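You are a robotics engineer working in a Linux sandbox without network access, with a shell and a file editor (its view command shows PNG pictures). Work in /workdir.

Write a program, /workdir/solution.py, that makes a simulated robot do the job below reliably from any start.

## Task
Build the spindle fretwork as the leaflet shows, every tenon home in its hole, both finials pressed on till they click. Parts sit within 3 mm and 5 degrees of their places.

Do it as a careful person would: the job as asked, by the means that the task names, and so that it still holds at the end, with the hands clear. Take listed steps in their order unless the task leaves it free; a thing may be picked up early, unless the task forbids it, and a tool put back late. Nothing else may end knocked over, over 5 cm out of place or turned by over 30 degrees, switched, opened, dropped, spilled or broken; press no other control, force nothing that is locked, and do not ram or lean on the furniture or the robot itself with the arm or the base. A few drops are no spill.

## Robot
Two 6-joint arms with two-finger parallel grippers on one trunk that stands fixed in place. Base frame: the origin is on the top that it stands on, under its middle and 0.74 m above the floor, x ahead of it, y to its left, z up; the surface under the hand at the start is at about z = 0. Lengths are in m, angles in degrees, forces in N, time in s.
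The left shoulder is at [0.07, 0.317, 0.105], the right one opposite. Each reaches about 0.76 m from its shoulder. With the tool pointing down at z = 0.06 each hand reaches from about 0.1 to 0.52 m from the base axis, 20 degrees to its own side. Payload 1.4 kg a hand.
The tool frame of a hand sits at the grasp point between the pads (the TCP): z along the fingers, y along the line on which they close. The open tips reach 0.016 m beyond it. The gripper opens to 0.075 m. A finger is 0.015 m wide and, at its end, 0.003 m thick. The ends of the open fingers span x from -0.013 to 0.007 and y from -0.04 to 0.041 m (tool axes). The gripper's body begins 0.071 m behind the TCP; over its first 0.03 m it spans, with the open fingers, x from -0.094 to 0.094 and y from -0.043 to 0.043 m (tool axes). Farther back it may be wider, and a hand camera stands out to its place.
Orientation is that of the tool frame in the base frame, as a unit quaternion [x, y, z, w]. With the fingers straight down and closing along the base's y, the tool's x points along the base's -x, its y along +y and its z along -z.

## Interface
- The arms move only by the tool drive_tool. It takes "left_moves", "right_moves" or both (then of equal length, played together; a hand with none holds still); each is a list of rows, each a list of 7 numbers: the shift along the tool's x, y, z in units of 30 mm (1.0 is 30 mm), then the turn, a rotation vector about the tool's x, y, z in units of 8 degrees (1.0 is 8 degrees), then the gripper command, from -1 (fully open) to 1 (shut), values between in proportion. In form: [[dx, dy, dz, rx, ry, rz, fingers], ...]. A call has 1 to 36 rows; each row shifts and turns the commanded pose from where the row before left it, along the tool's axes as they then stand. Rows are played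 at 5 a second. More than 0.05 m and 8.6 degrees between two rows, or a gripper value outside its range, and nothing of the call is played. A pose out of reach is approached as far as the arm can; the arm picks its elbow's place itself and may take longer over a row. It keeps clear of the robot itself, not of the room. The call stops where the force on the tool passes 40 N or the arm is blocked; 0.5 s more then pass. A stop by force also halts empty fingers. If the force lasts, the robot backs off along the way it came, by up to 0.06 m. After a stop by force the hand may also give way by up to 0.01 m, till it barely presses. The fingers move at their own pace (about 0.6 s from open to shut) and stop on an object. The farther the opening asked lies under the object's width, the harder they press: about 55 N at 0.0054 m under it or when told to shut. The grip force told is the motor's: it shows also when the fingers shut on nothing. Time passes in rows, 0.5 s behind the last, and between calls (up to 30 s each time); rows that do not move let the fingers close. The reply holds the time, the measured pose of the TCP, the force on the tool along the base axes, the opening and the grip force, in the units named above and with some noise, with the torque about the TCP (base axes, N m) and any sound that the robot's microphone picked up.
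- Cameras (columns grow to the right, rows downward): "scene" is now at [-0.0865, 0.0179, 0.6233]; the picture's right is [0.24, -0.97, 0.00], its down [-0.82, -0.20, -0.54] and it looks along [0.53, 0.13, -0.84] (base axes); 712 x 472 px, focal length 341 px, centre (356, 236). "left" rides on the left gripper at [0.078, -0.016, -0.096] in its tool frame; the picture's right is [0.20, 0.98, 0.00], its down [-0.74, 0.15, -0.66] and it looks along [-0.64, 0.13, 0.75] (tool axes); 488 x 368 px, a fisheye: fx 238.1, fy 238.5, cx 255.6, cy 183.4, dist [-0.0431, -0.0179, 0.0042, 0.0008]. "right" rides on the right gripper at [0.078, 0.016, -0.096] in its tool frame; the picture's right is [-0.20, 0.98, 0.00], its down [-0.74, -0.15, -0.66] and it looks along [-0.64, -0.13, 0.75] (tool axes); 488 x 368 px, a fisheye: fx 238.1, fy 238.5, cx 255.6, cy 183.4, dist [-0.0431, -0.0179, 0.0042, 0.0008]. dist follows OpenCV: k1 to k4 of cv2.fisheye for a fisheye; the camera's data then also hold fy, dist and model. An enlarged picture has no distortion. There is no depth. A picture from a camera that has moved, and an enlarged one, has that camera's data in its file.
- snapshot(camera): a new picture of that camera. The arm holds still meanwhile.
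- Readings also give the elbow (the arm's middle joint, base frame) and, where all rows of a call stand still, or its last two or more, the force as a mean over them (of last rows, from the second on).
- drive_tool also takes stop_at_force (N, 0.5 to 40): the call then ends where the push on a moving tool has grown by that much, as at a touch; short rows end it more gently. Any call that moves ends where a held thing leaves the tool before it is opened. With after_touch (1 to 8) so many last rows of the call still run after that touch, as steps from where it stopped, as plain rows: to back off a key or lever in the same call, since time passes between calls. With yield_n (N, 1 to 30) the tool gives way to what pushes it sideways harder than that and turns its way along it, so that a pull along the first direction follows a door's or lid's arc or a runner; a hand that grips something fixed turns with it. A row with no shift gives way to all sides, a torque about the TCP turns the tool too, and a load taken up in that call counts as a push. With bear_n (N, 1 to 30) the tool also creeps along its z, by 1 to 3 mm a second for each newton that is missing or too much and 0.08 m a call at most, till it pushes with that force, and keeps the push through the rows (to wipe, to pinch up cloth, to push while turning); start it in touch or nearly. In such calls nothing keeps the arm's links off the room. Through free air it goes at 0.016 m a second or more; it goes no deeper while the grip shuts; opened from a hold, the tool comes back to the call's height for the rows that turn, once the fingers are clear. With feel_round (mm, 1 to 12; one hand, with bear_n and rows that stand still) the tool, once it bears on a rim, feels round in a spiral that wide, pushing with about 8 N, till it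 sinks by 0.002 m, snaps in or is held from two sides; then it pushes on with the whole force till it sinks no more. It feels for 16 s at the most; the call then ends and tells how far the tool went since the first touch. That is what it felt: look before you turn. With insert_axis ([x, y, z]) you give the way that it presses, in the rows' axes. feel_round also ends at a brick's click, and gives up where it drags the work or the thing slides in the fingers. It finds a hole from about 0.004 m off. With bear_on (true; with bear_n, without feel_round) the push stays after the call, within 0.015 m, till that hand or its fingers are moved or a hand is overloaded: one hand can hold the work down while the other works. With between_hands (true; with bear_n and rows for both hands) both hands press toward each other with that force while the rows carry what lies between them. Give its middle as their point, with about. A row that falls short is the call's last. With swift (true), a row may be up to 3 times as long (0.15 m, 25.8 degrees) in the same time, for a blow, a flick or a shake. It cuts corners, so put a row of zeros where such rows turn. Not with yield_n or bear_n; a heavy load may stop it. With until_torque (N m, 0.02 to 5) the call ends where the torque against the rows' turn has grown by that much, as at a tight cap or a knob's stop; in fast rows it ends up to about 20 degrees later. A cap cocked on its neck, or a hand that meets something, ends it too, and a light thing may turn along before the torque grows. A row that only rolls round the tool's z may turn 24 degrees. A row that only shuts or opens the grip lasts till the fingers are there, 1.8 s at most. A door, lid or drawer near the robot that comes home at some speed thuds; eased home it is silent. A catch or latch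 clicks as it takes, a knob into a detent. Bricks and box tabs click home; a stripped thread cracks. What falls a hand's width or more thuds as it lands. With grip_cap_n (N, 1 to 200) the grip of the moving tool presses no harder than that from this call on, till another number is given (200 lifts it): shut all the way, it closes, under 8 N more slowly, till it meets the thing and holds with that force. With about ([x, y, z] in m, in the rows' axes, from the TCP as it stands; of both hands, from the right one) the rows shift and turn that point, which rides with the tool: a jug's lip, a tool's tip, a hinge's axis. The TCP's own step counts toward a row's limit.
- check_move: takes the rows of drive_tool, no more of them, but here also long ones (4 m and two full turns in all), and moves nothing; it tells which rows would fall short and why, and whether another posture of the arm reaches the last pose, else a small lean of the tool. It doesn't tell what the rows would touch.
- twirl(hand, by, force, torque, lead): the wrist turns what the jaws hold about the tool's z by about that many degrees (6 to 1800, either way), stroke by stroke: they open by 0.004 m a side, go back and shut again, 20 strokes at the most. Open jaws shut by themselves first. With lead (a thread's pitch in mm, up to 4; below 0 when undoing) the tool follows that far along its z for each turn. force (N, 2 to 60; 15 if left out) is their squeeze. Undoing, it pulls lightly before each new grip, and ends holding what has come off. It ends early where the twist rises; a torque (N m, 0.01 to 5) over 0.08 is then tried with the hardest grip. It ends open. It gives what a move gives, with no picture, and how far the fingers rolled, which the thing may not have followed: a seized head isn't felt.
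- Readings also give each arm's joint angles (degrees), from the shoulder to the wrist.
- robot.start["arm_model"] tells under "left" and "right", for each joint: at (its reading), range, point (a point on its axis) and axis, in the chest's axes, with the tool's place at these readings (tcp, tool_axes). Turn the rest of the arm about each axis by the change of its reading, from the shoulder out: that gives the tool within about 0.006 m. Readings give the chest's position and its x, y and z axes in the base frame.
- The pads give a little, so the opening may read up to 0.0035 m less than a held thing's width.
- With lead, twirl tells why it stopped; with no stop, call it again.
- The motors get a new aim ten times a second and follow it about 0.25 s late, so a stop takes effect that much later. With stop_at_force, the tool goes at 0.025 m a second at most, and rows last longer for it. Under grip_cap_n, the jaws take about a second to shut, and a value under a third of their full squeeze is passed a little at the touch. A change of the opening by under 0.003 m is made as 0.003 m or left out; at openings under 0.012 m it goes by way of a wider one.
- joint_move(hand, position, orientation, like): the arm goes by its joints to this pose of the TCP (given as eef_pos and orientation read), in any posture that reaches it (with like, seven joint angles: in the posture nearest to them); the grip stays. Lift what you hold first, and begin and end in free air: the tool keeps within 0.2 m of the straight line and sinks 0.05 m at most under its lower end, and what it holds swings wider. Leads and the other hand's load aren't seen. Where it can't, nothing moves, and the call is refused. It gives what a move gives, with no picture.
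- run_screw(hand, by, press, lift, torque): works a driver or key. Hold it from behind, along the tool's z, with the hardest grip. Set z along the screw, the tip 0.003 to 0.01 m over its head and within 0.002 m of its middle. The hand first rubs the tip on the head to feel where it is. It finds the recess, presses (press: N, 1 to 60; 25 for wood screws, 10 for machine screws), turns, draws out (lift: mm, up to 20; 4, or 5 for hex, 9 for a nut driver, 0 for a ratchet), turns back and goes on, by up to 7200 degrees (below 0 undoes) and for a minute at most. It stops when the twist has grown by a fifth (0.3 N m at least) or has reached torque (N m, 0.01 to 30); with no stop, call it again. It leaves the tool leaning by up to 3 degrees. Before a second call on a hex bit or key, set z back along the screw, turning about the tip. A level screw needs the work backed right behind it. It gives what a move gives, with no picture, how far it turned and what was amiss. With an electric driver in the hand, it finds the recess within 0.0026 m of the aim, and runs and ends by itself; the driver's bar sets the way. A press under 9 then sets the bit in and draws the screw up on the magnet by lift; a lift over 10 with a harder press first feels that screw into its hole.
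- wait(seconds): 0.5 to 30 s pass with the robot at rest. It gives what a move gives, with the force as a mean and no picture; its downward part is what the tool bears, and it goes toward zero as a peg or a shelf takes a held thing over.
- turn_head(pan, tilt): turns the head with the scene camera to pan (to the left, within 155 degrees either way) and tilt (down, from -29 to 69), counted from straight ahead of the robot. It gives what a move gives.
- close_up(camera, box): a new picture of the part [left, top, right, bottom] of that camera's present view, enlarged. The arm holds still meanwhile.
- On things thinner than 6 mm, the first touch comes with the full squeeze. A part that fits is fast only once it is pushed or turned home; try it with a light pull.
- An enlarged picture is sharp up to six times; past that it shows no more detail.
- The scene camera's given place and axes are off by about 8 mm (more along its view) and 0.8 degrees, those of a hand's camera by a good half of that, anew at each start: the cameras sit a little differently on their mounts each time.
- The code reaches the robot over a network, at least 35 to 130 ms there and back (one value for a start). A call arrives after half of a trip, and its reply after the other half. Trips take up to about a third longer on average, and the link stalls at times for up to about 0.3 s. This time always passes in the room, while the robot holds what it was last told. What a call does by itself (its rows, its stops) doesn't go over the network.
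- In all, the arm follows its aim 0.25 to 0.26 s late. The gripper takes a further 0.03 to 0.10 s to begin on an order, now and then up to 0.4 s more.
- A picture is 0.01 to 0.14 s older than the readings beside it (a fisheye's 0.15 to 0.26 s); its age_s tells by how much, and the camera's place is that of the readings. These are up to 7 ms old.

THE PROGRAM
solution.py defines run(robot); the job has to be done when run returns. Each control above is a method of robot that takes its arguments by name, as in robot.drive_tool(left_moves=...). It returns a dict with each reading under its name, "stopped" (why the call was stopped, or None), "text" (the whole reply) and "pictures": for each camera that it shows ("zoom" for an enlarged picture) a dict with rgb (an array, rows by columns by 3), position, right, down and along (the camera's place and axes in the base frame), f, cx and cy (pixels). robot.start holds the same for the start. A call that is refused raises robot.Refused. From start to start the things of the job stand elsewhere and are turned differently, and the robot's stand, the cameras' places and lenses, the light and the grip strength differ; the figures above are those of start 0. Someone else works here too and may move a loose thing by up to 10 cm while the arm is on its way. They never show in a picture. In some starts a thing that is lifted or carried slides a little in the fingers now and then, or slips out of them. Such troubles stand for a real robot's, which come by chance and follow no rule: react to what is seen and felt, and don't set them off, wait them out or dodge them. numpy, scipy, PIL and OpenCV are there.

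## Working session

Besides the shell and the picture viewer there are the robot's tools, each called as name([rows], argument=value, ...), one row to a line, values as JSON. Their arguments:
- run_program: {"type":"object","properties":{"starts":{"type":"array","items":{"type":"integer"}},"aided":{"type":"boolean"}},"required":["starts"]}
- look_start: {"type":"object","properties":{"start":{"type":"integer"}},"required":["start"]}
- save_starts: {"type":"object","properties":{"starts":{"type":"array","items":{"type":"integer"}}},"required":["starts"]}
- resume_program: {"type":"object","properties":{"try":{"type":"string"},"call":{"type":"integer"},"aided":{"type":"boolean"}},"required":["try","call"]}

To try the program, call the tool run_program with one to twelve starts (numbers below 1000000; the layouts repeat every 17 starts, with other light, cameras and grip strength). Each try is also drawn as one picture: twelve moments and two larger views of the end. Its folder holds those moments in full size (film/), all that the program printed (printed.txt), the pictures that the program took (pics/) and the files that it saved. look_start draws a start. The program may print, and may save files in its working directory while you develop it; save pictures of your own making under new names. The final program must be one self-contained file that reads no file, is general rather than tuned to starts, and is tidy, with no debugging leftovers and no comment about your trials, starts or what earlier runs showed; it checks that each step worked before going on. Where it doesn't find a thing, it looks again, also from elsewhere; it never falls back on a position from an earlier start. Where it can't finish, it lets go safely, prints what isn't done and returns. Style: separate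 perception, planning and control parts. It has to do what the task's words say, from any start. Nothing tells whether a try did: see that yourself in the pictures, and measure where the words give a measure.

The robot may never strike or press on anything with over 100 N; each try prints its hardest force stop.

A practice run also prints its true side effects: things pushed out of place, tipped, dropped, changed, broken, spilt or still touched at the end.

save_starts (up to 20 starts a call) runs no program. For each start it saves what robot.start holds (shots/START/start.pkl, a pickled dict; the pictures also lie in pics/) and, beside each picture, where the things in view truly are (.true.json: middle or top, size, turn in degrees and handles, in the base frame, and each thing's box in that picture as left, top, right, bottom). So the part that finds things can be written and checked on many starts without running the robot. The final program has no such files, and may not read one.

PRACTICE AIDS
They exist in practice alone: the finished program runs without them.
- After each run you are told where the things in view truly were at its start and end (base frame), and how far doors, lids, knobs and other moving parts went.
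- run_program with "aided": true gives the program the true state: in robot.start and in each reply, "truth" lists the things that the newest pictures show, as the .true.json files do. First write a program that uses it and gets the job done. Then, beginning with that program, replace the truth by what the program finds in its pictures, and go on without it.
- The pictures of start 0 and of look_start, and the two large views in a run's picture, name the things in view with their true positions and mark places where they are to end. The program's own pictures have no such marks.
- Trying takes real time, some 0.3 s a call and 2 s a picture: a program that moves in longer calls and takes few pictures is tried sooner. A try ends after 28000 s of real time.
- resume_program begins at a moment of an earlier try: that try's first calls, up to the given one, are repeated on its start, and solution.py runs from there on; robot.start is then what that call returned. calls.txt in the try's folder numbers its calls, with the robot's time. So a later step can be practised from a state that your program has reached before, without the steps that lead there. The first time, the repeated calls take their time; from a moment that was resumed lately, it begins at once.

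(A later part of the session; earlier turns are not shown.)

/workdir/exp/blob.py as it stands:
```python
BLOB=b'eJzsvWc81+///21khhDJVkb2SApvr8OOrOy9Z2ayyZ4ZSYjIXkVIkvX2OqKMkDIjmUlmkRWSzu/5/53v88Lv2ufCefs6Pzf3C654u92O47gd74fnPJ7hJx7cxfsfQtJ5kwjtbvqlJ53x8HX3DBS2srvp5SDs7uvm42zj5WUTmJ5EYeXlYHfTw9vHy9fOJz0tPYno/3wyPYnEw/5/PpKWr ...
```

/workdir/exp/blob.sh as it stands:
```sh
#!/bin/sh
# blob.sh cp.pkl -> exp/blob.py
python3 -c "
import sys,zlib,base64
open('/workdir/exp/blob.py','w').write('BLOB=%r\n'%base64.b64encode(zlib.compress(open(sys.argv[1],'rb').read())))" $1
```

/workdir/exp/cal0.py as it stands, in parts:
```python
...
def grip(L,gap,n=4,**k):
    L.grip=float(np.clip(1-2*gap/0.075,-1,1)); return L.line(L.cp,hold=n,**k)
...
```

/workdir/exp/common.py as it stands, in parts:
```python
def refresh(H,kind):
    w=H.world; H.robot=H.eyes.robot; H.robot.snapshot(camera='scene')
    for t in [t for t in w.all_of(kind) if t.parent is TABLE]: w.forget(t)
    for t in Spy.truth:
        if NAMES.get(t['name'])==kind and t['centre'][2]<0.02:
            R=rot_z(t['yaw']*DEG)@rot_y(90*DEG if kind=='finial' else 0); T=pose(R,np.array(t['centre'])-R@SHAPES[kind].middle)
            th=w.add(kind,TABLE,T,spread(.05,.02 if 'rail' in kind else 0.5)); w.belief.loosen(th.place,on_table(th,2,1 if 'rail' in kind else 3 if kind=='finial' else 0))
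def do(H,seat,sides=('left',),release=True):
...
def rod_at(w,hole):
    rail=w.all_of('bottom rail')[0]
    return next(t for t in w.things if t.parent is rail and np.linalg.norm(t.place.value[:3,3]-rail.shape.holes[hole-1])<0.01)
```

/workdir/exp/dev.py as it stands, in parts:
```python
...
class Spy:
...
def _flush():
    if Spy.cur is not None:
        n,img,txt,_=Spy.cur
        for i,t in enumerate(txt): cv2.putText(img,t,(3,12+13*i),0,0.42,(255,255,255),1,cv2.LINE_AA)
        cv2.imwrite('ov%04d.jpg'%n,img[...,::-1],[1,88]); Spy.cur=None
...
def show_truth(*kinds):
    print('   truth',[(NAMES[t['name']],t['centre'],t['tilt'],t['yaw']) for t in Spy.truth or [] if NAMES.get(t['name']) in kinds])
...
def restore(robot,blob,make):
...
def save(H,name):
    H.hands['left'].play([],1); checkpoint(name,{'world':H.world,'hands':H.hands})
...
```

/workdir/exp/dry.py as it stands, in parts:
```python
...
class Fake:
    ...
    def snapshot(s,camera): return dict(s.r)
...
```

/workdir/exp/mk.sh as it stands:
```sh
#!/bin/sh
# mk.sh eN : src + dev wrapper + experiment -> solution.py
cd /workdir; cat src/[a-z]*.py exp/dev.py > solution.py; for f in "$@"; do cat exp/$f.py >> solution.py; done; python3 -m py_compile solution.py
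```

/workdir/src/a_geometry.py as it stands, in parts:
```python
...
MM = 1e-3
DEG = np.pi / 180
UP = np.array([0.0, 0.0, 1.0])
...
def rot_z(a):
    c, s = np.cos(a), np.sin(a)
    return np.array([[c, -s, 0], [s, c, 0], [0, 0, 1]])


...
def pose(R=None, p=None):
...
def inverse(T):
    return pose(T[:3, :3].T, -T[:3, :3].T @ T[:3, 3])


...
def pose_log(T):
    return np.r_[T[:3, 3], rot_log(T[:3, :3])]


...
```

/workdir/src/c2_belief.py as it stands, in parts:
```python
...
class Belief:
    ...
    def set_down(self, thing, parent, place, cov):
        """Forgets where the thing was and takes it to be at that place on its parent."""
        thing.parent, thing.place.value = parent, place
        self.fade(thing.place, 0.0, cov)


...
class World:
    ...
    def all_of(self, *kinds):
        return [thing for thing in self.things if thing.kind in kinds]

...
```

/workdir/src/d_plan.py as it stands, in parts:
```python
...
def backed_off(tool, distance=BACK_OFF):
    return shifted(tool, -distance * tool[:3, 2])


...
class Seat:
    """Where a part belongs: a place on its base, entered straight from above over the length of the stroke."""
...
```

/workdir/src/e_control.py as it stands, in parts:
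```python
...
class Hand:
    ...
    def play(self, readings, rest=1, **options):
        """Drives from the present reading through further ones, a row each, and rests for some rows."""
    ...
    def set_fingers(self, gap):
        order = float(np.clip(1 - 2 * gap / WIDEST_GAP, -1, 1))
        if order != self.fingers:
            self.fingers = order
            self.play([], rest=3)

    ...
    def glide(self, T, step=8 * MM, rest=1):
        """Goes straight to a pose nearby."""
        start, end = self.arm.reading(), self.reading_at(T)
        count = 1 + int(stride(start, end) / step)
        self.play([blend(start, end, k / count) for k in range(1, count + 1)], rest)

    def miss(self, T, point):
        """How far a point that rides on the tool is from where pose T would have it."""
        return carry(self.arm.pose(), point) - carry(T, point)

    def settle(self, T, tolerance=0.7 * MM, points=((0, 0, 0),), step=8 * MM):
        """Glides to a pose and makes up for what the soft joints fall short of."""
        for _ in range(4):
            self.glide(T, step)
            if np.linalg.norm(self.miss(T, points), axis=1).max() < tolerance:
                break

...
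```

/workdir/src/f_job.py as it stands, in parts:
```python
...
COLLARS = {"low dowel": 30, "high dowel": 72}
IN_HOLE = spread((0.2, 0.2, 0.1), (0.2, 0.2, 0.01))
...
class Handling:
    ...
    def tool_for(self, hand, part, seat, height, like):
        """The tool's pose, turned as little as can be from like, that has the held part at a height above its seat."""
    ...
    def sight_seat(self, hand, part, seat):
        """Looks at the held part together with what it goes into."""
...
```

```bash
cd /workdir; grep -v "^    #" runs/012_start0/printed.txt | cut -c1-160
```

```text
PART ball 4 ball tilt 20 [-1.88  0.    5.17] call 201
  gap 0.0275 inhand [ 0.2  -1.12  1.93]
  miss [[-2.56 -0.06  4.92]] sd [0.27 0.47 0.31]
  miss [[-0.91 -0.77 -0.11]] sd [0.22 0.41 0.29]
  miss [[ 0.13  0.54 -0.18]] sd [0.2  0.38 0.27]
  seated [ 0.58 -0.1  74.93]
   truth [('bottom rail', [0.311, 0.213, 0.012], 0, -89.0), ('ball', [0.311, 0.214, 0.184], 1, 81.0), ('ball', [0.324, -0.166, 0.013], 0, 67.0), ('ball', [0.162
CHECKPOINT hover 223
OFF (0, 0, 0, 0) [-0.09 -0.37  0.07]
  h 154 [ 0.14  0.24 -0.78] [1.32, -1.04, 1.03] [-0.07  0.46 -0.12]
  h 151 [0.25 0.23 0.25] [1.21, -0.1, 0.85] [ 0.17 -0.14  0.19]
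  h 149 [-0.31  0.74  0.24] [0.85, -0.63, 0.82] [ 0.05 -0.02  0.1 ]
  h 147 [-0.18  0.12  0.42] [0.83, -0.2, 0.79] [ 0.02  0.1  -0.14]
  h 145 [ 1.32 -0.31  1.06] [0.68, -0.05, 6.22] [ 0.21 -0.5  -0.16]
    [([0.311, 0.213, 0.086], 1), ([0.312, 0.212, 0.17], 1)]
    dowel [ -0.19  -0.2   23.97   0.17   0.61 180.  ]
OFF (0.8, 0, 0, 0) [-0.12  0.43 -0.12]
  h 154 [-1.02 -0.2   0.48] [1.22, -0.24, 1.1] [0.03 0.05 0.08]
  h 151 [-0.15  0.71 -0.42] [1.01, -0.81, 0.79] [ 0.01  0.16 -0.03]
  h 149 [-0.21 -0.22 -0.43] [0.96, -0.08, 0.66] [ 0.02  0.18 -0.04]
  h 147 [-0.54 -0.02  0.18] [1.01, -0.45, 0.66] [-0.11 -0.07 -0.01]
  h 145 [ 0.91 -0.13  1.3 ] [-0.13, -0.25, 2.47] [-0.12 -0.29 -0.01]
  h 143 [ 4.67 -0.59  2.48] [0.46, -0.57, 9.14] [ 0.24 -1.49 -0.17]
    [([0.313, 0.212, 0.086], 2), ([0.316, 0.211, 0.17], 2)]
    dowel [ -0.31   0.11  30.78  -0.17   1.02 180.  ]
OFF (-0.8, 0, 0, 0) [-1.15 -0.52 -0.49]
  h 154 [-0.06  0.1   0.71] [-0.19, 0.22, 0.96] [-0.13  0.3  -0.16]
  h 151 [-0.01  0.4  -0.65] [1.03, -0.79, 0.92] [-0.04 -0.16 -0.18]
  h 149 [-0.05  0.3  -0.04] [1.39, -0.59, 1.05] [-0.04 -0.3  -0.17]
  h 147 [ 0.84 -0.17  0.53] [-1.17, -0.05, -0.33] [0.05 0.07 0.27]
  h 145 [ 0.33 -0.59 -0.67] [1.34, 0.28, 1.11] [-0.23 -0.04 -0.03]
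  h 143 [0.87 0.32 0.14] [1.03, -0.85, 0.7] [ 0.11  0.05 -0.09]
  h 140 [ 0.14 -0.28  0.33] [1.52, -0.71, 1.08] [ 0.11  0.04 -0.09]
  h 136 [ 3.36 -1.31  2.73] [0.92, -0.33, 5.34] [ 0.03 -1.35 -0.07]
    [([0.312, 0.212, 0.086], 1), ([0.314, 0.212, 0.17], 2)]
    dowel [ -0.31   0.1   30.77  -0.16   1.03 180.  ]
OFF (0, 0.8, 0, 0) [ 0.64  0.3  -0.06]
  h 154 [ 5.17 -1.43  3.36] [1.31, -0.89, 7.41] [ 0.38 -1.44 -0.19]
    [([0.315, 0.213, 0.105], 2), ([0.317, 0.213, 0.189], 2)]
    dowel [ -0.3    0.1   30.76  -0.16   1.04 180.  ]
OFF (0, -0.8, 0, 0) [-0.71  0.42  0.06]
  h 154 [-0.42 -0.37 -0.14] [0.35, -0.07, 0.84] [-0.01  0.31  0.12]
  h 151 [-0.79 -0.2  -0.72] [1.68, -0.7, 1.12] [ 0.14 -0.06 -0.25]
  h 149 [-0.47 -0.29  0.47] [-0.55, 0.18, -0.4] [ 0.03  0.06 -0.23]
  h 147 [ 0.18 -0.46 -0.54] [0.95, -0.49, 0.44] [-0.02  0.07  0.12]
  h 145 [ 0.34 -0.36 -0.13] [1.6, -0.43, 1.06] [ 0.08 -0.05  0.1 ]
  h 143 [0.27 0.65 0.86] [0.17, -0.58, 0.63] [ 0.03  0.06 -0.23]
  h 140 [-0.24 -0.04 -0.44] [1.77, -0.89, 1.04] [ 0.08 -0.06  0.1 ]
  h 136 [ 3.74 -1.68  2.45] [1.27, 0.2, 6.24] [ 0.13 -1.23  0.11]
    [([0.313, 0.212, 0.086], 2), ([0.315, 0.212, 0.169], 2)]
    dowel [ -0.65   0.38  39.1    0.32   1.97 179.99]
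OFF (0, 0, 2, 0) [ 0.33 -0.21  0.08]
  h 154 [-0.03  0.4   0.79] [0.08, 0.32, -0.33] [-0.02 -0.18 -0.02]
  h 151 [-0.55  0.11 -0.02] [1.1, 0.01, 1.01] [-0.09  0.06  0.1 ]
  h 149 [ 0.53  0.11 -0.02] [0.27, -0.3, 1.26] [-0.11  0.06 -0.01]
  h 147 [ 2.48 -0.53  1.57] [1.53, -0.98, 6.06] [ 0.14 -0.91 -0.17]
    [([0.314, 0.217, 0.105], 3), ([0.316, 0.213, 0.188], 2)]
    dowel [ -0.65   0.37  39.09   0.33   1.98 179.99]
OFF (0, 0, -2, 0) [ 0.16 -0.04  0.74]
  h 154 [-0.8   0.17  0.13] [-0.74, 0.28, -1.03] [-0.19 -0.02 -0.03]
  h 151 [ 0.4   0.05 -0.06] [0.63, -0.78, 0.37] [ 0.11  0.08 -0.32]
  h 149 [ 0.05  0.48 -0.07] [1.23, -0.68, 3.05] [0.3 0.2 0.1]
  h 147 [ 2.   -0.86  1.69] [0.71, -0.46, 3.87] [ 0.26 -0.75  0.14]
  h 145 [ 5.79 -1.99  2.68] [1.25, 0.08, 9.27] [ 0.16 -1.91 -0.06]
    [([0.314, 0.211, 0.105], 5), ([0.32, 0.212, 0.187], 3)]
    dowel [  -1.58   -0.74   38.07    0.27    1.33 -179.99]
OFF (0, 0, 0, 2) [ 0.64 -0.27 -0.18]
  h 154 [-0.96  1.15  0.72] [1.64, -1.07, 1.34] [-0.    0.   -0.45]
  h 151 [-0.04  0.07  0.55] [1.12, -0.79, 0.96] [ 0.04 -0.35 -0.1 ]
  h 149 [-0.24 -0.02  0.66] [1.53, -0.41, 2.83] [ 0.05 -0.47  0.01]
  h 147 [3.34 0.01 2.07] [-0.95, 0.16, 4.41] [ 0.17 -0.47  0.11]
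  h 145 [ 7.01 -3.06  2.91] [1.33, 0.13, 10.25] [ 0.52 -2.37  0.07]
    [([0.307, 0.214, 0.105], 7), ([0.315, 0.213, 0.186], 3)]
    dowel [  -1.57   -0.74   38.05    0.26    1.3  -179.99]
OFF (0, 0, 0, -2) [ 0.31  0.25 -0.  ]
  h 154 [-0.21  0.07 -0.01] [1.0, -0.4, 1.17] [ 0.02 -0.02 -0.12]
  h 151 [-0.13  0.19  0.19] [1.23, -0.75, 0.8] [ 0.02 -0.03 -0.12]
  h 149 [0.04 0.12 0.58] [0.05, 0.02, 0.8] [0.12 0.07 0.33]
  h 147 [ 2.39 -1.01  1.74] [0.97, -0.41, 4.38] [ 0.17 -0.64  0.21]
  h 145 [ 6.4  -1.95  2.95] [-0.94, -0.04, 6.12] [ 0.23 -1.95 -0.26]
    [([0.312, 0.215, 0.105], 2), ([0.313, 0.213, 0.186], 6)]
    dowel [  -1.57   -0.75   38.06    0.26    1.31 -179.99]
cpu 6.179719606 pics 16 calls 329
```

```bash
cd /workdir; exp/blob.sh runs/012_start0/cp_hover_223.pkl; grep -n "high dowel', \[" runs/009_start0/printed.txt | tail -1 | cut -c1-300; sed -n '20,26p' runs/012_start0/calls.txt; grep -c . runs/012_start0/calls.txt; cat > exp/e15.py <<'E'
def run(robot):
    robot=Spy(robot); H=restore(robot,BLOB,Handling); Spy.calls=223; w=H.world; t0=time.process_time()
    try:
        L=H.hands['left']; rail=w.all_of('bottom rail')[0]; rod=rod_at(w,4); c=72
        seat=Seat('ball','ball',rod,pose(p=(c+13)*MM*UP),143-c); part=[t for t in w.things if t.parent is L.arm][0]; like=L.arm.pose(); pt=part.place.value[:3,3]
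        aim=lambda h:H.tool_for(L,part,seat,(h-c-13)*MM,like)
        h=154
        for k in range(70):
            L.glide(aim(h),2*MM,2); m=L.miss(aim(h),pt)/MM; F=L.reply['left_mean force']
            print('  h %.1f'%(h+m[2]),m,F,pose_log(inverse(aim(h))@L.arm.pose())[3:]/DEG)
            if k%10==9:
                robot.snapshot(camera='left'); print('   ',[(t['centre'],t['tilt'],t['yaw']) for t in Spy.truth if t['name'] in('high collar dowel','drilled ball') and t['centre'][2]>.05])
            if F[2]>30 or h<96: break
            h=h+m[2]-2
        L.set_fingers(.044); L.play([],3); robot.snapshot(camera='left'); show_truth('ball','high dowel')
    except Trouble as t: print('TROUBLE',t)
    _flush(); print('cpu',time.process_time()-t0,'pics',Spy.pics,'calls',Spy.calls)
E
exp/mk.sh blob common e15
```

```text
237:   truth [('bottom rail', [0.311, 0.213, 0.012], 0, -89.0), ('high dowel', [0.311, 0.213, 0.086], 0, -59.0)]
20 40.9 s drive_tool
21 41.0 s close_up
22 42.8 s drive_tool
23 44.2 s drive_tool
24 46.4 s drive_tool
25 46.5 s close_up
26 49.7 s drive_tool
329
```

resume_program(try="012_start0", call=223, aided=true)

```text
start 0: the program ran to its end; ended at 358 s after 40 calls; force stops 0; side effects: none; picture: runs/013_start0/film.png
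truly, at the start (base frame, m): wide bottom rail middle [0.311, 0.213, 0.012], turned -89.0 degrees; dark end post middle [0.305, 0.436, 0.097], turned -91.0 degrees; low collar dowel middle [0.186, -0.058, 0.088], turned -87.0 degrees; turned spindle middle [0.437, 0.434, 0.088], turned -91.0 degrees; high collar dowel middle [0.318, -0.051, 0.088], turned -87.0 degrees; turned spindle middle [0.252, -0.055, 0.088], turned -87.0 degrees; low collar dowel middle [0.24, 0.437, 0.088], turned -91.0 degrees; dark end post middle [0.371, 0.435, 0.097], turned -91.0 degrees; drilled ball middle [0.473, 0.51, 0.013], turned 109.0 degrees; drilled ball middle [0.324, -0.166, 0.013], turned 67.0 degrees; drilled ball middle [0.162, 0.085, 0.013], turned 66.0 degrees; narrow top rail middle [0.465, 0.184, 0.009], turned -84.0 degrees; acorn finial middle [0.207, 0.026, 0.012], turned 179.0 degrees; acorn finial middle [0.397, 0.111, 0.012], turned 74.0 degrees; red twenty amp breaker middle [0.38, -0.275, 0.033], turned -90.0 degrees; yellow twenty five amp breaker middle [0.38, -0.33, 0.033], turned -90.0 degrees
truly, at the end (base frame, m): wide bottom rail middle [0.311, 0.213, 0.012], turned -89.0 degrees; dark end post middle [0.313, 0.063, 0.095], turned -159.0 degrees; low collar dowel middle [0.312, 0.113, 0.086], turned -49.0 degrees; turned spindle middle [0.31, 0.263, 0.086], turned -115.0 degrees; high collar dowel middle [0.311, 0.213, 0.086], turned -57.0 degrees; turned spindle middle [0.311, 0.163, 0.086], turned -66.0 degrees; low collar dowel middle [0.309, 0.313, 0.086], turned -129.0 degrees; dark end post middle [0.309, 0.362, 0.095], turned -100.0 degrees; drilled ball middle [0.311, 0.213, 0.12], turned 79.0 degrees; drilled ball middle [0.324, -0.166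, 0.013], turned 67.0 degrees; drilled ball middle [0.162, 0.085, 0.013], turned 66.0 degrees; narrow top rail middle [0.465, 0.184, 0.009], turned -84.0 degrees; acorn finial middle [0.207, 0.026, 0.012], turned 179.0 degrees; acorn finial middle [0.397, 0.111, 0.012], turned 74.0 degrees; drilled offcut middle [0.338, 0.435, 0.013], turned -91.0 degrees; drilled offcut middle [0.285, -0.053, 0.013], turned -87.0 degrees
[ 0.16 -1.18 -0.03]
  h 147.9 [ 3.72 -1.31  1.38] [-0.85, 0.55, 6.54] [-0.02 -0.94  0.11]
  h 147.7 [ 3.27 -0.01  1.81] [-0.24, -0.27, 11.12] [ 0.01 -1.18 -0.24]
  h 146.3 [ 2.22 -0.19  0.54] [0.21, -0.28, 12.51] [-0.15 -0.47 -0.1 ]
  h 144.5 [ 0.24 -0.1   0.28] [0.25, -0.13, 13.62] [ 0.2  -0.27 -0.16]
  h 142.9 [-0.37 -0.5   0.37] [1.12, 0.16, 13.21] [ 0.13  0.09 -0.04]
    [([0.311, 0.213, 0.086], 0, -57.0), ([0.312, 0.212, 0.168], 1, 79.0)]
  h 140.4 [-0.32 -0.59 -0.51] [0.25, -0.44, 13.57] [-0.07  0.09  0.12]
  h 138.4 [-0.27 -0.08 -0.  ] [0.65, -0.31, 13.85] [-0.07  0.09  0.12]
  h 136.9 [ 0.37 -0.09  0.5 ] [0.29, -0.06, 13.45] [-0.09  0.08  0.01]
  h 134.8 [ 0.24  0.81 -0.09] [0.1, -0.13, 13.93] [ 0.1  -0.16 -0.14]
  h 132.2 [-0.02  0.29 -0.61] [0.83, -0.23, 13.68] [ 0.24 -0.05 -0.05]
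  h 130.3 [-0.16 -0.21  0.1 ] [0.71, 0.36, 13.48] [ 0.01 -0.15 -0.02]
  h 128.8 [ 0.12 -0.69  0.56] [0.24, 0.43, 13.03] [-0.15  0.33  0.23]
  h 126.0 [-0.09  0.62 -0.89] [0.66, -0.5, 13.51] [-0.18  0.08  0.13]
  h 124.6 [0.08 0.09 0.62] [0.2, -0.31, 13.96] [ 0.02 -0.27  0.1 ]
  h 123.5 [-0.19 -0.12  0.9 ] [0.79, -0.21, 13.59] [ 0.02 -0.27  0.1 ]
    [([0.311, 0.213, 0.086], 0, -57.0), ([0.311, 0.213, 0.149], 2, 79.0)]
  h 120.6 [-0.27  0.48 -0.83] [0.27, 0.14, 11.92] [-0.02  0.08 -0.25]
  h 119.1 [-0.32 -0.04  0.5 ] [0.22, -0.32, 13.35] [-0.02 -0.04 -0.25]
  h 116.5 [ 0.07 -0.63 -0.64] [0.01, 0.54, 13.57] [-0.06  0.43 -0.01]
  h 114.9 [-0.25  0.27  0.41] [0.83, -0.57, 13.72] [ 0.01  0.19 -0.14]
  h 112.8 [-0.28  0.57 -0.08] [0.52, -0.71, 13.63] [ 0.14 -0.17  0.08]
  h 110.5 [ 0.07 -0.44 -0.3 ] [0.7, 0.41, 13.92] [ 0.06 -0.28  0.32]
  h 108.4 [-0.5  -0.04 -0.13] [1.02, -0.34, 13.58] [-0.1   0.06 -0.11]
  h 106.5 [ 0.04 -0.05  0.1 ] [0.27, 0.02, 13.81] [-0.1   0.06 -0.11]
  h 104.6 [-0.22 -0.15  0.09] [0.24, -0.19, 13.29] [-0.1   0.06 -0.12]
  h 102.3 [-0.06 -0.15 -0.29] [0.02, 0.15, 12.93] [ 0.18 -0.17  0.3 ]
    [([0.311, 0.213, 0.086], 0, -57.0), ([0.311, 0.213, 0.128], 1, 79.0)]
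  h 100.8 [0.16 0.35 0.48] [-0.4, 0.07, 12.51] [ 0.02  0.07 -0.03]
  h 99.6 [-0.23 -0.06  0.79] [0.19, 0.41, 13.66] [0.16 0.18 0.06]
  h 96.5 [-0.37 -0.77 -1.1 ] [-0.57, 0.61, 11.99] [-0.06  0.06  0.11]
  h 94.3 [-0.11  0.24 -0.2 ] [0.77, -0.2, 13.56] [-0.1   0.07 -0.13]
   truth [('high dowel', [0.311, 0.213, 0.086], 0, -57.0), ('ball', [0.311, 0.213, 0.12], 1, 79.0), ('ball', [0.324, -0.166, 0.013], 0, 67.0), ('ball', [0.162, 0.085, 0.013], 0, 66.0)]
cpu 0.28726092999999997 pics 0 calls 263
```

```bash
cd /workdir; grep -v "^    #" runs/013_start0/printed.txt | cut -c1-160
```

```text
  h 154.1 [0.96 0.14 0.06] [0.6, -0.15, 0.67] [ 0.01 -0.01 -0.01]
  h 152.4 [-0.41 -0.37  0.38] [1.54, -0.17, 1.57] [0.04 0.1  0.1 ]
  h 150.4 [ 0.64 -0.58 -0.09] [0.91, -0.42, 0.99] [ 0.03 -0.02  0.1 ]
  h 148.9 [0.3  0.13 0.5 ] [0.63, -0.42, 3.17] [ 0.   -0.13 -0.01]
  h 148.5 [ 2.83 -0.61  1.67] [0.72, -0.85, 7.32] [ 0.16 -1.18 -0.03]
  h 147.9 [ 3.72 -1.31  1.38] [-0.85, 0.55, 6.54] [-0.02 -0.94  0.11]
  h 147.7 [ 3.27 -0.01  1.81] [-0.24, -0.27, 11.12] [ 0.01 -1.18 -0.24]
  h 146.3 [ 2.22 -0.19  0.54] [0.21, -0.28, 12.51] [-0.15 -0.47 -0.1 ]
  h 144.5 [ 0.24 -0.1   0.28] [0.25, -0.13, 13.62] [ 0.2  -0.27 -0.16]
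  h 142.9 [-0.37 -0.5   0.37] [1.12, 0.16, 13.21] [ 0.13  0.09 -0.04]
    [([0.311, 0.213, 0.086], 0, -57.0), ([0.312, 0.212, 0.168], 1, 79.0)]
  h 140.4 [-0.32 -0.59 -0.51] [0.25, -0.44, 13.57] [-0.07  0.09  0.12]
  h 138.4 [-0.27 -0.08 -0.  ] [0.65, -0.31, 13.85] [-0.07  0.09  0.12]
  h 136.9 [ 0.37 -0.09  0.5 ] [0.29, -0.06, 13.45] [-0.09  0.08  0.01]
  h 134.8 [ 0.24  0.81 -0.09] [0.1, -0.13, 13.93] [ 0.1  -0.16 -0.14]
  h 132.2 [-0.02  0.29 -0.61] [0.83, -0.23, 13.68] [ 0.24 -0.05 -0.05]
  h 130.3 [-0.16 -0.21  0.1 ] [0.71, 0.36, 13.48] [ 0.01 -0.15 -0.02]
  h 128.8 [ 0.12 -0.69  0.56] [0.24, 0.43, 13.03] [-0.15  0.33  0.23]
  h 126.0 [-0.09  0.62 -0.89] [0.66, -0.5, 13.51] [-0.18  0.08  0.13]
  h 124.6 [0.08 0.09 0.62] [0.2, -0.31, 13.96] [ 0.02 -0.27  0.1 ]
  h 123.5 [-0.19 -0.12  0.9 ] [0.79, -0.21, 13.59] [ 0.02 -0.27  0.1 ]
    [([0.311, 0.213, 0.086], 0, -57.0), ([0.311, 0.213, 0.149], 2, 79.0)]
  h 120.6 [-0.27  0.48 -0.83] [0.27, 0.14, 11.92] [-0.02  0.08 -0.25]
  h 119.1 [-0.32 -0.04  0.5 ] [0.22, -0.32, 13.35] [-0.02 -0.04 -0.25]
  h 116.5 [ 0.07 -0.63 -0.64] [0.01, 0.54, 13.57] [-0.06  0.43 -0.01]
  h 114.9 [-0.25  0.27  0.41] [0.83, -0.57, 13.72] [ 0.01  0.19 -0.14]
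  h 112.8 [-0.28  0.57 -0.08] [0.52, -0.71, 13.63] [ 0.14 -0.17  0.08]
  h 110.5 [ 0.07 -0.44 -0.3 ] [0.7, 0.41, 13.92] [ 0.06 -0.28  0.32]
  h 108.4 [-0.5  -0.04 -0.13] [1.02, -0.34, 13.58] [-0.1   0.06 -0.11]
  h 106.5 [ 0.04 -0.05  0.1 ] [0.27, 0.02, 13.81] [-0.1   0.06 -0.11]
  h 104.6 [-0.22 -0.15  0.09] [0.24, -0.19, 13.29] [-0.1   0.06 -0.12]
  h 102.3 [-0.06 -0.15 -0.29] [0.02, 0.15, 12.93] [ 0.18 -0.17  0.3 ]
    [([0.311, 0.213, 0.086], 0, -57.0), ([0.311, 0.213, 0.128], 1, 79.0)]
  h 100.8 [0.16 0.35 0.48] [-0.4, 0.07, 12.51] [ 0.02  0.07 -0.03]
  h 99.6 [-0.23 -0.06  0.79] [0.19, 0.41, 13.66] [0.16 0.18 0.06]
  h 96.5 [-0.37 -0.77 -1.1 ] [-0.57, 0.61, 11.99] [-0.06  0.06  0.11]
  h 94.3 [-0.11  0.24 -0.2 ] [0.77, -0.2, 13.56] [-0.1   0.07 -0.13]
   truth [('high dowel', [0.311, 0.213, 0.086], 0, -57.0), ('ball', [0.311, 0.213, 0.12], 1, 79.0), ('ball', [0.324, -0.166, 0.013], 0, 67.0), ('ball', [0.162, 
cpu 0.28726092999999997 pics 0 calls 263
```

```bash
cd /workdir; cat > exp/e16.py <<'E'
def run(robot):
    robot=Spy(robot); H=restore(robot,BLOB,Handling); Spy.calls=223; w=H.world; t0=time.process_time()
    try:
        L=H.hands['left']; rail=w.all_of('bottom rail')[0]; rod=rod_at(w,4); c=72
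        seat=Seat('ball','ball',rod,pose(p=(c+13)*MM*UP),143-c); part=[t for t in w.things if t.parent is L.arm][0]; like0=L.arm.pose(); pt=part.place.value[:3,3]
        for yaw in (-30,-25,-20,-15,-10,-5,0,5,10,15,20,25,30):
            like=pose(rot_z(yaw*DEG))@like0
            aim=lambda h:H.tool_for(L,part,seat,(h-c-13)*MM,like)
            L.settle(aim(159),0.5*MM,[pt],4*MM); H.sight_seat(L,part,seat); L.settle(aim(154),0.5*MM,[pt],3*MM); out=[]
            for h in (151,149.5,148,146.5,145,143,140):
                L.glide(aim(h),2*MM,2); m=L.miss(aim(h),pt)/MM; F=L.reply['left_mean force']; out.append('%.1f:%.1f'%(h+m[2],F[2]))
                if F[2]>3.5: break
            robot.snapshot(camera='left'); tr=[(t['centre'][2],t['tilt'],t['yaw']) for t in Spy.truth if t['name'] in('high collar dowel','drilled ball') and t['centre'][2]>.05]
            print('YAW',yaw,' '.join(out),tr)
            L.glide(aim(159),3*MM)
    except Trouble as t: print('TROUBLE',t)
    _flush()
E
exp/mk.sh blob common e16; ls pics | head -40
```

```text
all0.png
all1.png
all2.png
l.png
m.png
m1.png
m2.png
```

resume_program(try="012_start0", call=223, aided=true)

```text
start 0: the program ran to its end; ended at 495 s after 163 calls; force stops 0; side effects: fret ball0 is still touched; picture: runs/014_start0/film.png
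truly, at the start (base frame, m): wide bottom rail middle [0.311, 0.213, 0.012], turned -89.0 degrees; dark end post middle [0.305, 0.436, 0.097], turned -91.0 degrees; low collar dowel middle [0.186, -0.058, 0.088], turned -87.0 degrees; turned spindle middle [0.437, 0.434, 0.088], turned -91.0 degrees; high collar dowel middle [0.318, -0.051, 0.088], turned -87.0 degrees; turned spindle middle [0.252, -0.055, 0.088], turned -87.0 degrees; low collar dowel middle [0.24, 0.437, 0.088], turned -91.0 degrees; dark end post middle [0.371, 0.435, 0.097], turned -91.0 degrees; drilled ball middle [0.473, 0.51, 0.013], turned 109.0 degrees; drilled ball middle [0.324, -0.166, 0.013], turned 67.0 degrees; drilled ball middle [0.162, 0.085, 0.013], turned 66.0 degrees; narrow top rail middle [0.465, 0.184, 0.009], turned -84.0 degrees; acorn finial middle [0.207, 0.026, 0.012], turned 179.0 degrees; acorn finial middle [0.397, 0.111, 0.012], turned 74.0 degrees; red twenty amp breaker middle [0.38, -0.275, 0.033], turned -90.0 degrees; yellow twenty five amp breaker middle [0.38, -0.33, 0.033], turned -90.0 degrees
truly, at the end (base frame, m): wide bottom rail middle [0.311, 0.213, 0.012], turned -89.0 degrees; dark end post middle [0.313, 0.063, 0.095], turned -159.0 degrees; low collar dowel middle [0.312, 0.113, 0.086], turned -49.0 degrees; turned spindle middle [0.31, 0.263, 0.086], turned -115.0 degrees; high collar dowel middle [0.311, 0.213, 0.095], turned 8.0 degrees; turned spindle middle [0.311, 0.163, 0.086], turned -66.0 degrees; low collar dowel middle [0.309, 0.313, 0.086], turned -129.0 degrees; dark end post middle [0.309, 0.362, 0.095], turned -100.0 degrees; drilled ball middle [0.312, 0.213, 0.181], turned 111.0 degrees; drilled ball middle [0.324, -0.166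, 0.013], turned 67.0 degrees; drilled ball middle [0.162, 0.085, 0.013], turned 66.0 degrees; narrow top rail middle [0.465, 0.184, 0.009], turned -84.0 degrees; acorn finial middle [0.207, 0.026, 0.012], turned 179.0 degrees; acorn finial middle [0.397, 0.111, 0.012], turned 74.0 degrees; drilled offcut middle [0.338, 0.435, 0.013], turned -91.0 degrees; drilled offcut middle [0.285, -0.053, 0.013], turned -87.0 degrees
7 s0 d0.1/0.1
    #268 l high dowel q0.66 n155 s2 d0.8/0.1
    #268 l spindle q0.89 n174 s4 d1.3/0.2
    #268 l spindle q0.93 n72 s2 d0.5/0.1
YAW -15 151.1:1.0 149.6:1.1 149.0:2.3 148.9:6.5 [(0.086, 2, -37.0), (0.173, 2, 66.0)]
    #282 l ball q0.84 n137 s1 d0.2/0.1
    #282 l bottom rail q1.00 n25 s1 d0.2/0.2
    #282 l high dowel q0.66 n153 s2 d0.7/0.2
    #282 l spindle q0.92 n77 s3 d1.0/0.0
    #282 l spindle q0.91 n166 s5 d0.5/0.2
YAW -10 151.7:0.8 149.6:1.2 149.1:1.9 148.8:6.2 [(0.086, 1, -32.0), (0.173, 2, 70.0)]
    #297 l ball q0.86 n136 s1 d0.1/0.2
    #297 l high dowel q0.91 n159 s51 d6.1/0.1 NO
    #297 l spindle q0.90 n157 s1 d0.4/0.2
    #297 l spindle q0.91 n82 s1 d0.2/0.1
YAW -5 151.2:0.8 149.4:1.2 149.3:3.9 [(0.086, 1, -27.0), (0.173, 1, 76.0)]
    #305 l ball q0.86 n135 s0 d0.1/0.1
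    #305 l high dowel q0.92 n159 s48 d5.4/0.1 NO
    #305 l spindle q0.92 n112 s2 d0.9/0.1
    #305 l spindle q0.90 n153 s2 d0.3/0.2
YAW 0 150.8:1.2 149.9:0.5 149.1:4.2 [(0.086, 0, -22.0), (0.173, 1, 81.0)]
    #316 l ball q0.84 n135 s0 d0.0/0.1
    #316 l high dowel q0.71 n155 s8 d2.2/0.0
    #316 l spindle q0.92 n151 s17 d1.5/0.4
    #316 l spindle q0.93 n131 s8 d1.0/0.2
YAW 5 150.8:0.9 149.8:1.0 148.5:3.0 148.3:4.5 [(0.086, 1, -17.0), (0.173, 2, 86.0)]
    #331 l ball q0.82 n138 s0 d0.2/0.1
    #331 l high dowel q0.91 n161 s57 d6.2/0.1 NO
    #331 l spindle q0.91 n141 s2 d0.6/0.2
    #331 l spindle q0.95 n165 s1 d0.3/0.1
YAW 10 151.0:0.7 149.9:0.8 148.8:4.7 [(0.086, 0, -12.0), (0.173, 1, 91.0)]
    #341 l ball q0.85 n138 s0 d0.2/0.0
    #341 l high dowel q0.92 n159 s54 d5.9/0.0 NO
    #341 l spindle q0.89 n135 s2 d0.7/0.3
    #341 l spindle q0.93 n191 s2 d0.2/0.2
YAW 15 150.2:0.9 150.0:0.5 148.9:5.1 [(0.086, 1, -7.0), (0.173, 1, 96.0)]
    #354 l ball q0.83 n138 s0 d0.1/0.1
    #354 l high dowel q0.69 n157 s7 d1.9/0.3
    #354 l spindle q0.90 n129 s12 d1.2/0.4
    #354 l spindle q0.93 n199 s7 d1.0/0.2
YAW 20 151.9:0.4 148.8:2.9 148.9:4.4 [(0.086, 1, -2.0), (0.173, 1, 101.0)]
    #368 l ball q0.84 n137 s0 d0.0/0.1
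    #368 l high dowel q0.91 n161 s49 d5.7/0.1 NO
    #368 l spindle q0.87 n115 s2 d0.4/0.3
    #368 l spindle q0.94 n202 s1 d0.2/0.2
YAW 25 151.3:0.8 149.4:1.3 149.1:4.5 [(0.086, 0, 3.0), (0.173, 1, 106.0)]
    #380 l ball q0.84 n138 s0 d0.1/0.1
    #380 l high dowel q0.89 n159 s56 d5.9/0.2 NO
    #380 l spindle q0.89 n207 s1 d0.6/0.1
    #380 l spindle q0.87 n113 s0 d0.1/0.1
YAW 30 151.5:0.9 149.8:0.9 148.6:4.0 [(0.086, 0, 8.0), (0.173, 1, 111.0)]
```

```bash
cd /workdir; grep -v "^    #" runs/014_start0/printed.txt | cut -c1-200
```

```text
YAW -30 151.3:0.6 149.9:2.6 149.7:6.0 [(0.086, 1, -58.0), (0.173, 1, 44.0)]
YAW -25 151.8:0.2 149.5:1.8 149.3:4.2 [(0.086, 0, -48.0), (0.173, 0, 55.0)]
YAW -20 151.1:1.0 149.3:2.0 149.1:1.5 148.5:7.9 [(0.086, 1, -43.0), (0.173, 1, 60.0)]
YAW -15 151.1:1.0 149.6:1.1 149.0:2.3 148.9:6.5 [(0.086, 2, -37.0), (0.173, 2, 66.0)]
YAW -10 151.7:0.8 149.6:1.2 149.1:1.9 148.8:6.2 [(0.086, 1, -32.0), (0.173, 2, 70.0)]
YAW -5 151.2:0.8 149.4:1.2 149.3:3.9 [(0.086, 1, -27.0), (0.173, 1, 76.0)]
YAW 0 150.8:1.2 149.9:0.5 149.1:4.2 [(0.086, 0, -22.0), (0.173, 1, 81.0)]
YAW 5 150.8:0.9 149.8:1.0 148.5:3.0 148.3:4.5 [(0.086, 1, -17.0), (0.173, 2, 86.0)]
YAW 10 151.0:0.7 149.9:0.8 148.8:4.7 [(0.086, 0, -12.0), (0.173, 1, 91.0)]
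YAW 15 150.2:0.9 150.0:0.5 148.9:5.1 [(0.086, 1, -7.0), (0.173, 1, 96.0)]
YAW 20 151.9:0.4 148.8:2.9 148.9:4.4 [(0.086, 1, -2.0), (0.173, 1, 101.0)]
YAW 25 151.3:0.8 149.4:1.3 149.1:4.5 [(0.086, 0, 3.0), (0.173, 1, 106.0)]
YAW 30 151.5:0.9 149.8:0.9 148.6:4.0 [(0.086, 0, 8.0), (0.173, 1, 111.0)]
```

```bash
cd /workdir; exp/blob.sh runs/009_start0/cp_rods_200.pkl; cat > exp/e13.py <<'E'
def run(robot):
    robot=Spy(robot); H=restore(robot,BLOB,Handling); Spy.calls=200; w=H.world; t0=time.process_time()
    try:
        L=H.hands['left']; rail=w.all_of('bottom rail')[0]; refresh(H,'ball')
        for hole,hh in ((2,152),(4,152),(6,154)):
            rod=rod_at(w,hole); c=COLLARS[rod.kind]
            seat=Seat('ball %d'%hole,'ball',rod,pose(p=(c+13)*MM*UP),143-c,max(0,98-c-13)); seat.stages=((hh-c-13)*MM,)
            part,plan=do(H,seat,release=False)
            L.set_fingers(plan.grip.opening)
            w.belief.set_down(part,rod,seat.place,IN_HOLE); L.glide(backed_off(L.arm.pose())); robot.snapshot(camera='left'); show_truth('ball',rod.kind)
        save(H,'balls')
    except Trouble as t: print('TROUBLE',t)
    _flush()
E
exp/mk.sh blob common e13
```

```text
(no output)
```

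resume_program(try="009_start0", call=200, aided=true)

```text
start 0: the program ran to its end; ended at 370 s after 69 calls; force stops 0; side effects: none; picture: runs/015_start0/film.png
truly, at the start (base frame, m): wide bottom rail middle [0.311, 0.213, 0.012], turned -89.0 degrees; dark end post middle [0.305, 0.436, 0.097], turned -91.0 degrees; low collar dowel middle [0.186, -0.058, 0.088], turned -87.0 degrees; turned spindle middle [0.437, 0.434, 0.088], turned -91.0 degrees; high collar dowel middle [0.318, -0.051, 0.088], turned -87.0 degrees; turned spindle middle [0.252, -0.055, 0.088], turned -87.0 degrees; low collar dowel middle [0.24, 0.437, 0.088], turned -91.0 degrees; dark end post middle [0.371, 0.435, 0.097], turned -91.0 degrees; drilled ball middle [0.473, 0.51, 0.013], turned 109.0 degrees; drilled ball middle [0.324, -0.166, 0.013], turned 67.0 degrees; drilled ball middle [0.162, 0.085, 0.013], turned 66.0 degrees; narrow top rail middle [0.465, 0.184, 0.009], turned -84.0 degrees; acorn finial middle [0.207, 0.026, 0.012], turned 179.0 degrees; acorn finial middle [0.397, 0.111, 0.012], turned 74.0 degrees; red twenty amp breaker middle [0.38, -0.275, 0.033], turned -90.0 degrees; yellow twenty five amp breaker middle [0.38, -0.33, 0.033], turned -90.0 degrees
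truly, at the end (base frame, m): wide bottom rail middle [0.311, 0.213, 0.012], turned -89.0 degrees; dark end post middle [0.313, 0.063, 0.095], turned -159.0 degrees; low collar dowel middle [0.312, 0.113, 0.086], turned -39.0 degrees; turned spindle middle [0.31, 0.263, 0.086], turned -115.0 degrees; high collar dowel middle [0.311, 0.213, 0.086], turned -59.0 degrees; turned spindle middle [0.311, 0.163, 0.086], turned -66.0 degrees; low collar dowel middle [0.309, 0.313, 0.086], turned -129.0 degrees; dark end post middle [0.309, 0.362, 0.095], turned -100.0 degrees; drilled ball middle [0.309, 0.312, 0.169], turned 89.0 degrees; drilled ball middle [0.312, 0.113, 0.067], turned 66.0 degrees; drilled ball middle [0.311, 0.213, 0.16], turned 127.0 degrees; narrow top rail middle [0.465, 0.184, 0.009], turned -84.0 degrees; acorn finial middle [0.207, 0.026, 0.012], turned 179.0 degrees; acorn finial middle [0.397, 0.111, 0.012], turned 74.0 degrees; drilled offcut middle [0.285, -0.053, 0.013], turned -87.0 degrees; fretwork leaflet middle [0.635, 0.182, 0.133], turned -94.0 degrees
    #240 l ball q0.80 n127 s0 d0.1/0.3
    #240 l high dowel q0.90 n155 s5 d1.2/0.0
    #240 l spindle q0.93 n123 s2 d0.5/0.1
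    #240 l spindle q0.91 n152 s3 d0.5/0.1
  miss [[0.77 1.04 0.42]] sd [0.29 0.37 0.29]
    #242 l ball q0.86 n128 s0 d0.1/0.2
    #242 l high dowel q0.90 n156 s1 d0.4/0.1
    #242 l spindle q0.91 n121 s1 d0.3/0.1
    #242 l spindle q0.92 n154 s2 d0.4/0.1
  miss [[0.17 0.21 0.18]] sd [0.26 0.34 0.27]
  down 0.067 [[-0.03 -0.12 -0.1 ]] [1.4, -0.6, 1.4]
    #244 l ball q0.82 n129 s0 d0.0/0.1
    #244 l high dowel q0.90 n155 s1 d0.5/0.0
    #244 l spindle q0.91 n88 s1 d0.4/0.0
    #244 l spindle q0.93 n149 s1 d0.4/0.0
  seated [-0.38  0.17 67.2 ]
   truth [('bottom rail', [0.311, 0.213, 0.012], 0, -89.0), ('ball', [0.309, 0.312, 0.169], 5, 89.0), ('ball', [0.324, -0.166, 0.013], 0, 67.0), ('ball', [0.311, 0.213, 0.176], 1, 126.0)]
   truth [('high dowel', [0.311, 0.213, 0.086], 0, -59.0), ('ball', [0.309, 0.312, 0.169], 5, 89.0), ('ball', [0.324, -0.166, 0.013], 0, 67.0), ('ball', [0.311, 0.213, 0.16], 1, 127.0)]
PART ball 6 ball tilt 25 [-2.32  0.    4.98] call 247
    #249 l ball q0.98 n208 s5 d3.5/0.5
    #251 l ball q0.96 n211 s3 d1.0/0.3
    #258 l ball q0.84 n182 s2 d2.0/0.8
  gap 0.0266 inhand [0.13 0.08 1.74]
    #260 l ball q0.81 n124 s2 d0.2/0.7
    #260 l bottom rail q0.95 n37 s2 d1.3/0.2
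    #260 l low dowel q0.93 n122 s3 d0.7/0.4
    #260 l post q0.81 n193 s0 d0.2/0.1
    #260 l spindle q0.96 n72 s3 d0.7/0.1
  miss [[ 0.05 -3.12  6.8 ]] sd [0.3  0.44 0.28]
    #263 l ball q0.78 n124 s0 d0.0/0.2
    #263 l bottom rail q0.98 n34 s0 d0.4/0.0
    #263 l low dowel q0.96 n115 s1 d0.2/0.1
    #263 l post q0.84 n193 s1 d0.4/0.0
    #263 l spindle q0.97 n85 s2 d0.4/0.1
  miss [[0.31 0.52 0.28]] sd [0.28 0.39 0.25]
  down 0.111 [[ 0.63 -0.44  0.56]] [0.4, 0.5, 0.0]
    #265 l ball q0.80 n133 s0 d0.1/0.1
    #265 l bottom rail q0.99 n31 s2 d0.6/0.1
    #265 l low dowel q0.96 n111 s0 d0.2/0.1
    #265 l post q0.79 n192 s0 d0.2/0.0
    #265 l spindle q0.95 n88 s1 d0.1/0.2
  seated [  0.03  -0.9  111.73]
   truth [('bottom rail', [0.311, 0.213, 0.012], 0, -89.0), ('ball', [0.309, 0.312, 0.169], 5, 89.0), ('ball', [0.313, 0.113, 0.179], 1, 64.0), ('ball', [0.311, 0.213, 0.16], 1, 127.0)]
   truth [('low dowel', [0.312, 0.113, 0.086], 0, -39.0), ('low dowel', [0.309, 0.313, 0.086], 0, -129.0), ('ball', [0.309, 0.312, 0.169], 5, 89.0), ('ball', [0.312, 0.113, 0.067], 0, 66.0), ('ball', [0.311, 0.213, 0.16], 1, 127.0)]
CHECKPOINT balls 269
```

```bash
cd /workdir; grep -v "^    #" runs/015_start0/printed.txt | cut -c1-250
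```

```text
PART ball 2 ball tilt 20 [-1.88  0.    5.17] call 201
  gap 0.0275 inhand [ 0.2  -1.08  1.83]
  miss [[ 0.83 -0.21  5.59]] sd [0.27 0.47 0.31]
  miss [[ 0.   -0.62 -0.25]] sd [0.23 0.42 0.28]
  down 0.109 [[-0.45 -0.85  0.14]] [1.4, 0.4, 0.9]
  seated [  0.5   -0.24 108.97]
   truth [('bottom rail', [0.311, 0.213, 0.012], 0, -89.0), ('ball', [0.309, 0.312, 0.176], 1, 93.0), ('ball', [0.324, -0.166, 0.013], 0, 67.0), ('ball', [0.162, 0.085, 0.013], 0, 66.0)]
   truth [('low dowel', [0.312, 0.113, 0.086], 0, -49.0), ('low dowel', [0.309, 0.313, 0.086], 0, -129.0), ('ball', [0.309, 0.312, 0.169], 5, 89.0), ('ball', [0.324, -0.166, 0.013], 0, 67.0), ('ball', [0.162, 0.085, 0.013], 0, 66.0)]
PART ball 4 ball tilt 20 [-1.88  0.    5.17] call 223
  gap 0.0266 inhand [-0.05 -0.23  1.24]
  miss [[ 0.5  -3.81  3.33]] sd [0.32 0.42 0.31]
  miss [[0.77 1.04 0.42]] sd [0.29 0.37 0.29]
  miss [[0.17 0.21 0.18]] sd [0.26 0.34 0.27]
  down 0.067 [[-0.03 -0.12 -0.1 ]] [1.4, -0.6, 1.4]
  seated [-0.38  0.17 67.2 ]
   truth [('bottom rail', [0.311, 0.213, 0.012], 0, -89.0), ('ball', [0.309, 0.312, 0.169], 5, 89.0), ('ball', [0.324, -0.166, 0.013], 0, 67.0), ('ball', [0.311, 0.213, 0.176], 1, 126.0)]
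   truth [('high dowel', [0.311, 0.213, 0.086], 0, -59.0), ('ball', [0.309, 0.312, 0.169], 5, 89.0), ('ball', [0.324, -0.166, 0.013], 0, 67.0), ('ball', [0.311, 0.213, 0.16], 1, 127.0)]
PART ball 6 ball tilt 25 [-2.32  0.    4.98] call 247
  gap 0.0266 inhand [0.13 0.08 1.74]
  miss [[ 0.05 -3.12  6.8 ]] sd [0.3  0.44 0.28]
  miss [[0.31 0.52 0.28]] sd [0.28 0.39 0.25]
  down 0.111 [[ 0.63 -0.44  0.56]] [0.4, 0.5, 0.0]
  seated [  0.03  -0.9  111.73]
   truth [('bottom rail', [0.311, 0.213, 0.012], 0, -89.0), ('ball', [0.309, 0.312, 0.169], 5, 89.0), ('ball', [0.313, 0.113, 0.179], 1, 64.0), ('ball', [0.311, 0.213, 0.16], 1, 127.0)]
   truth [('low dowel', [0.312, 0.113, 0.086], 0, -39.0), ('low dowel', [0.309, 0.313, 0.086], 0, -129.0), ('ball', [0.309, 0.312, 0.169], 5, 89.0), ('ball', [0.312, 0.113, 0.067], 0, 66.0), ('ball', [0.311, 0.213, 0.16], 1, 127.0)]
CHECKPOINT balls 269
```

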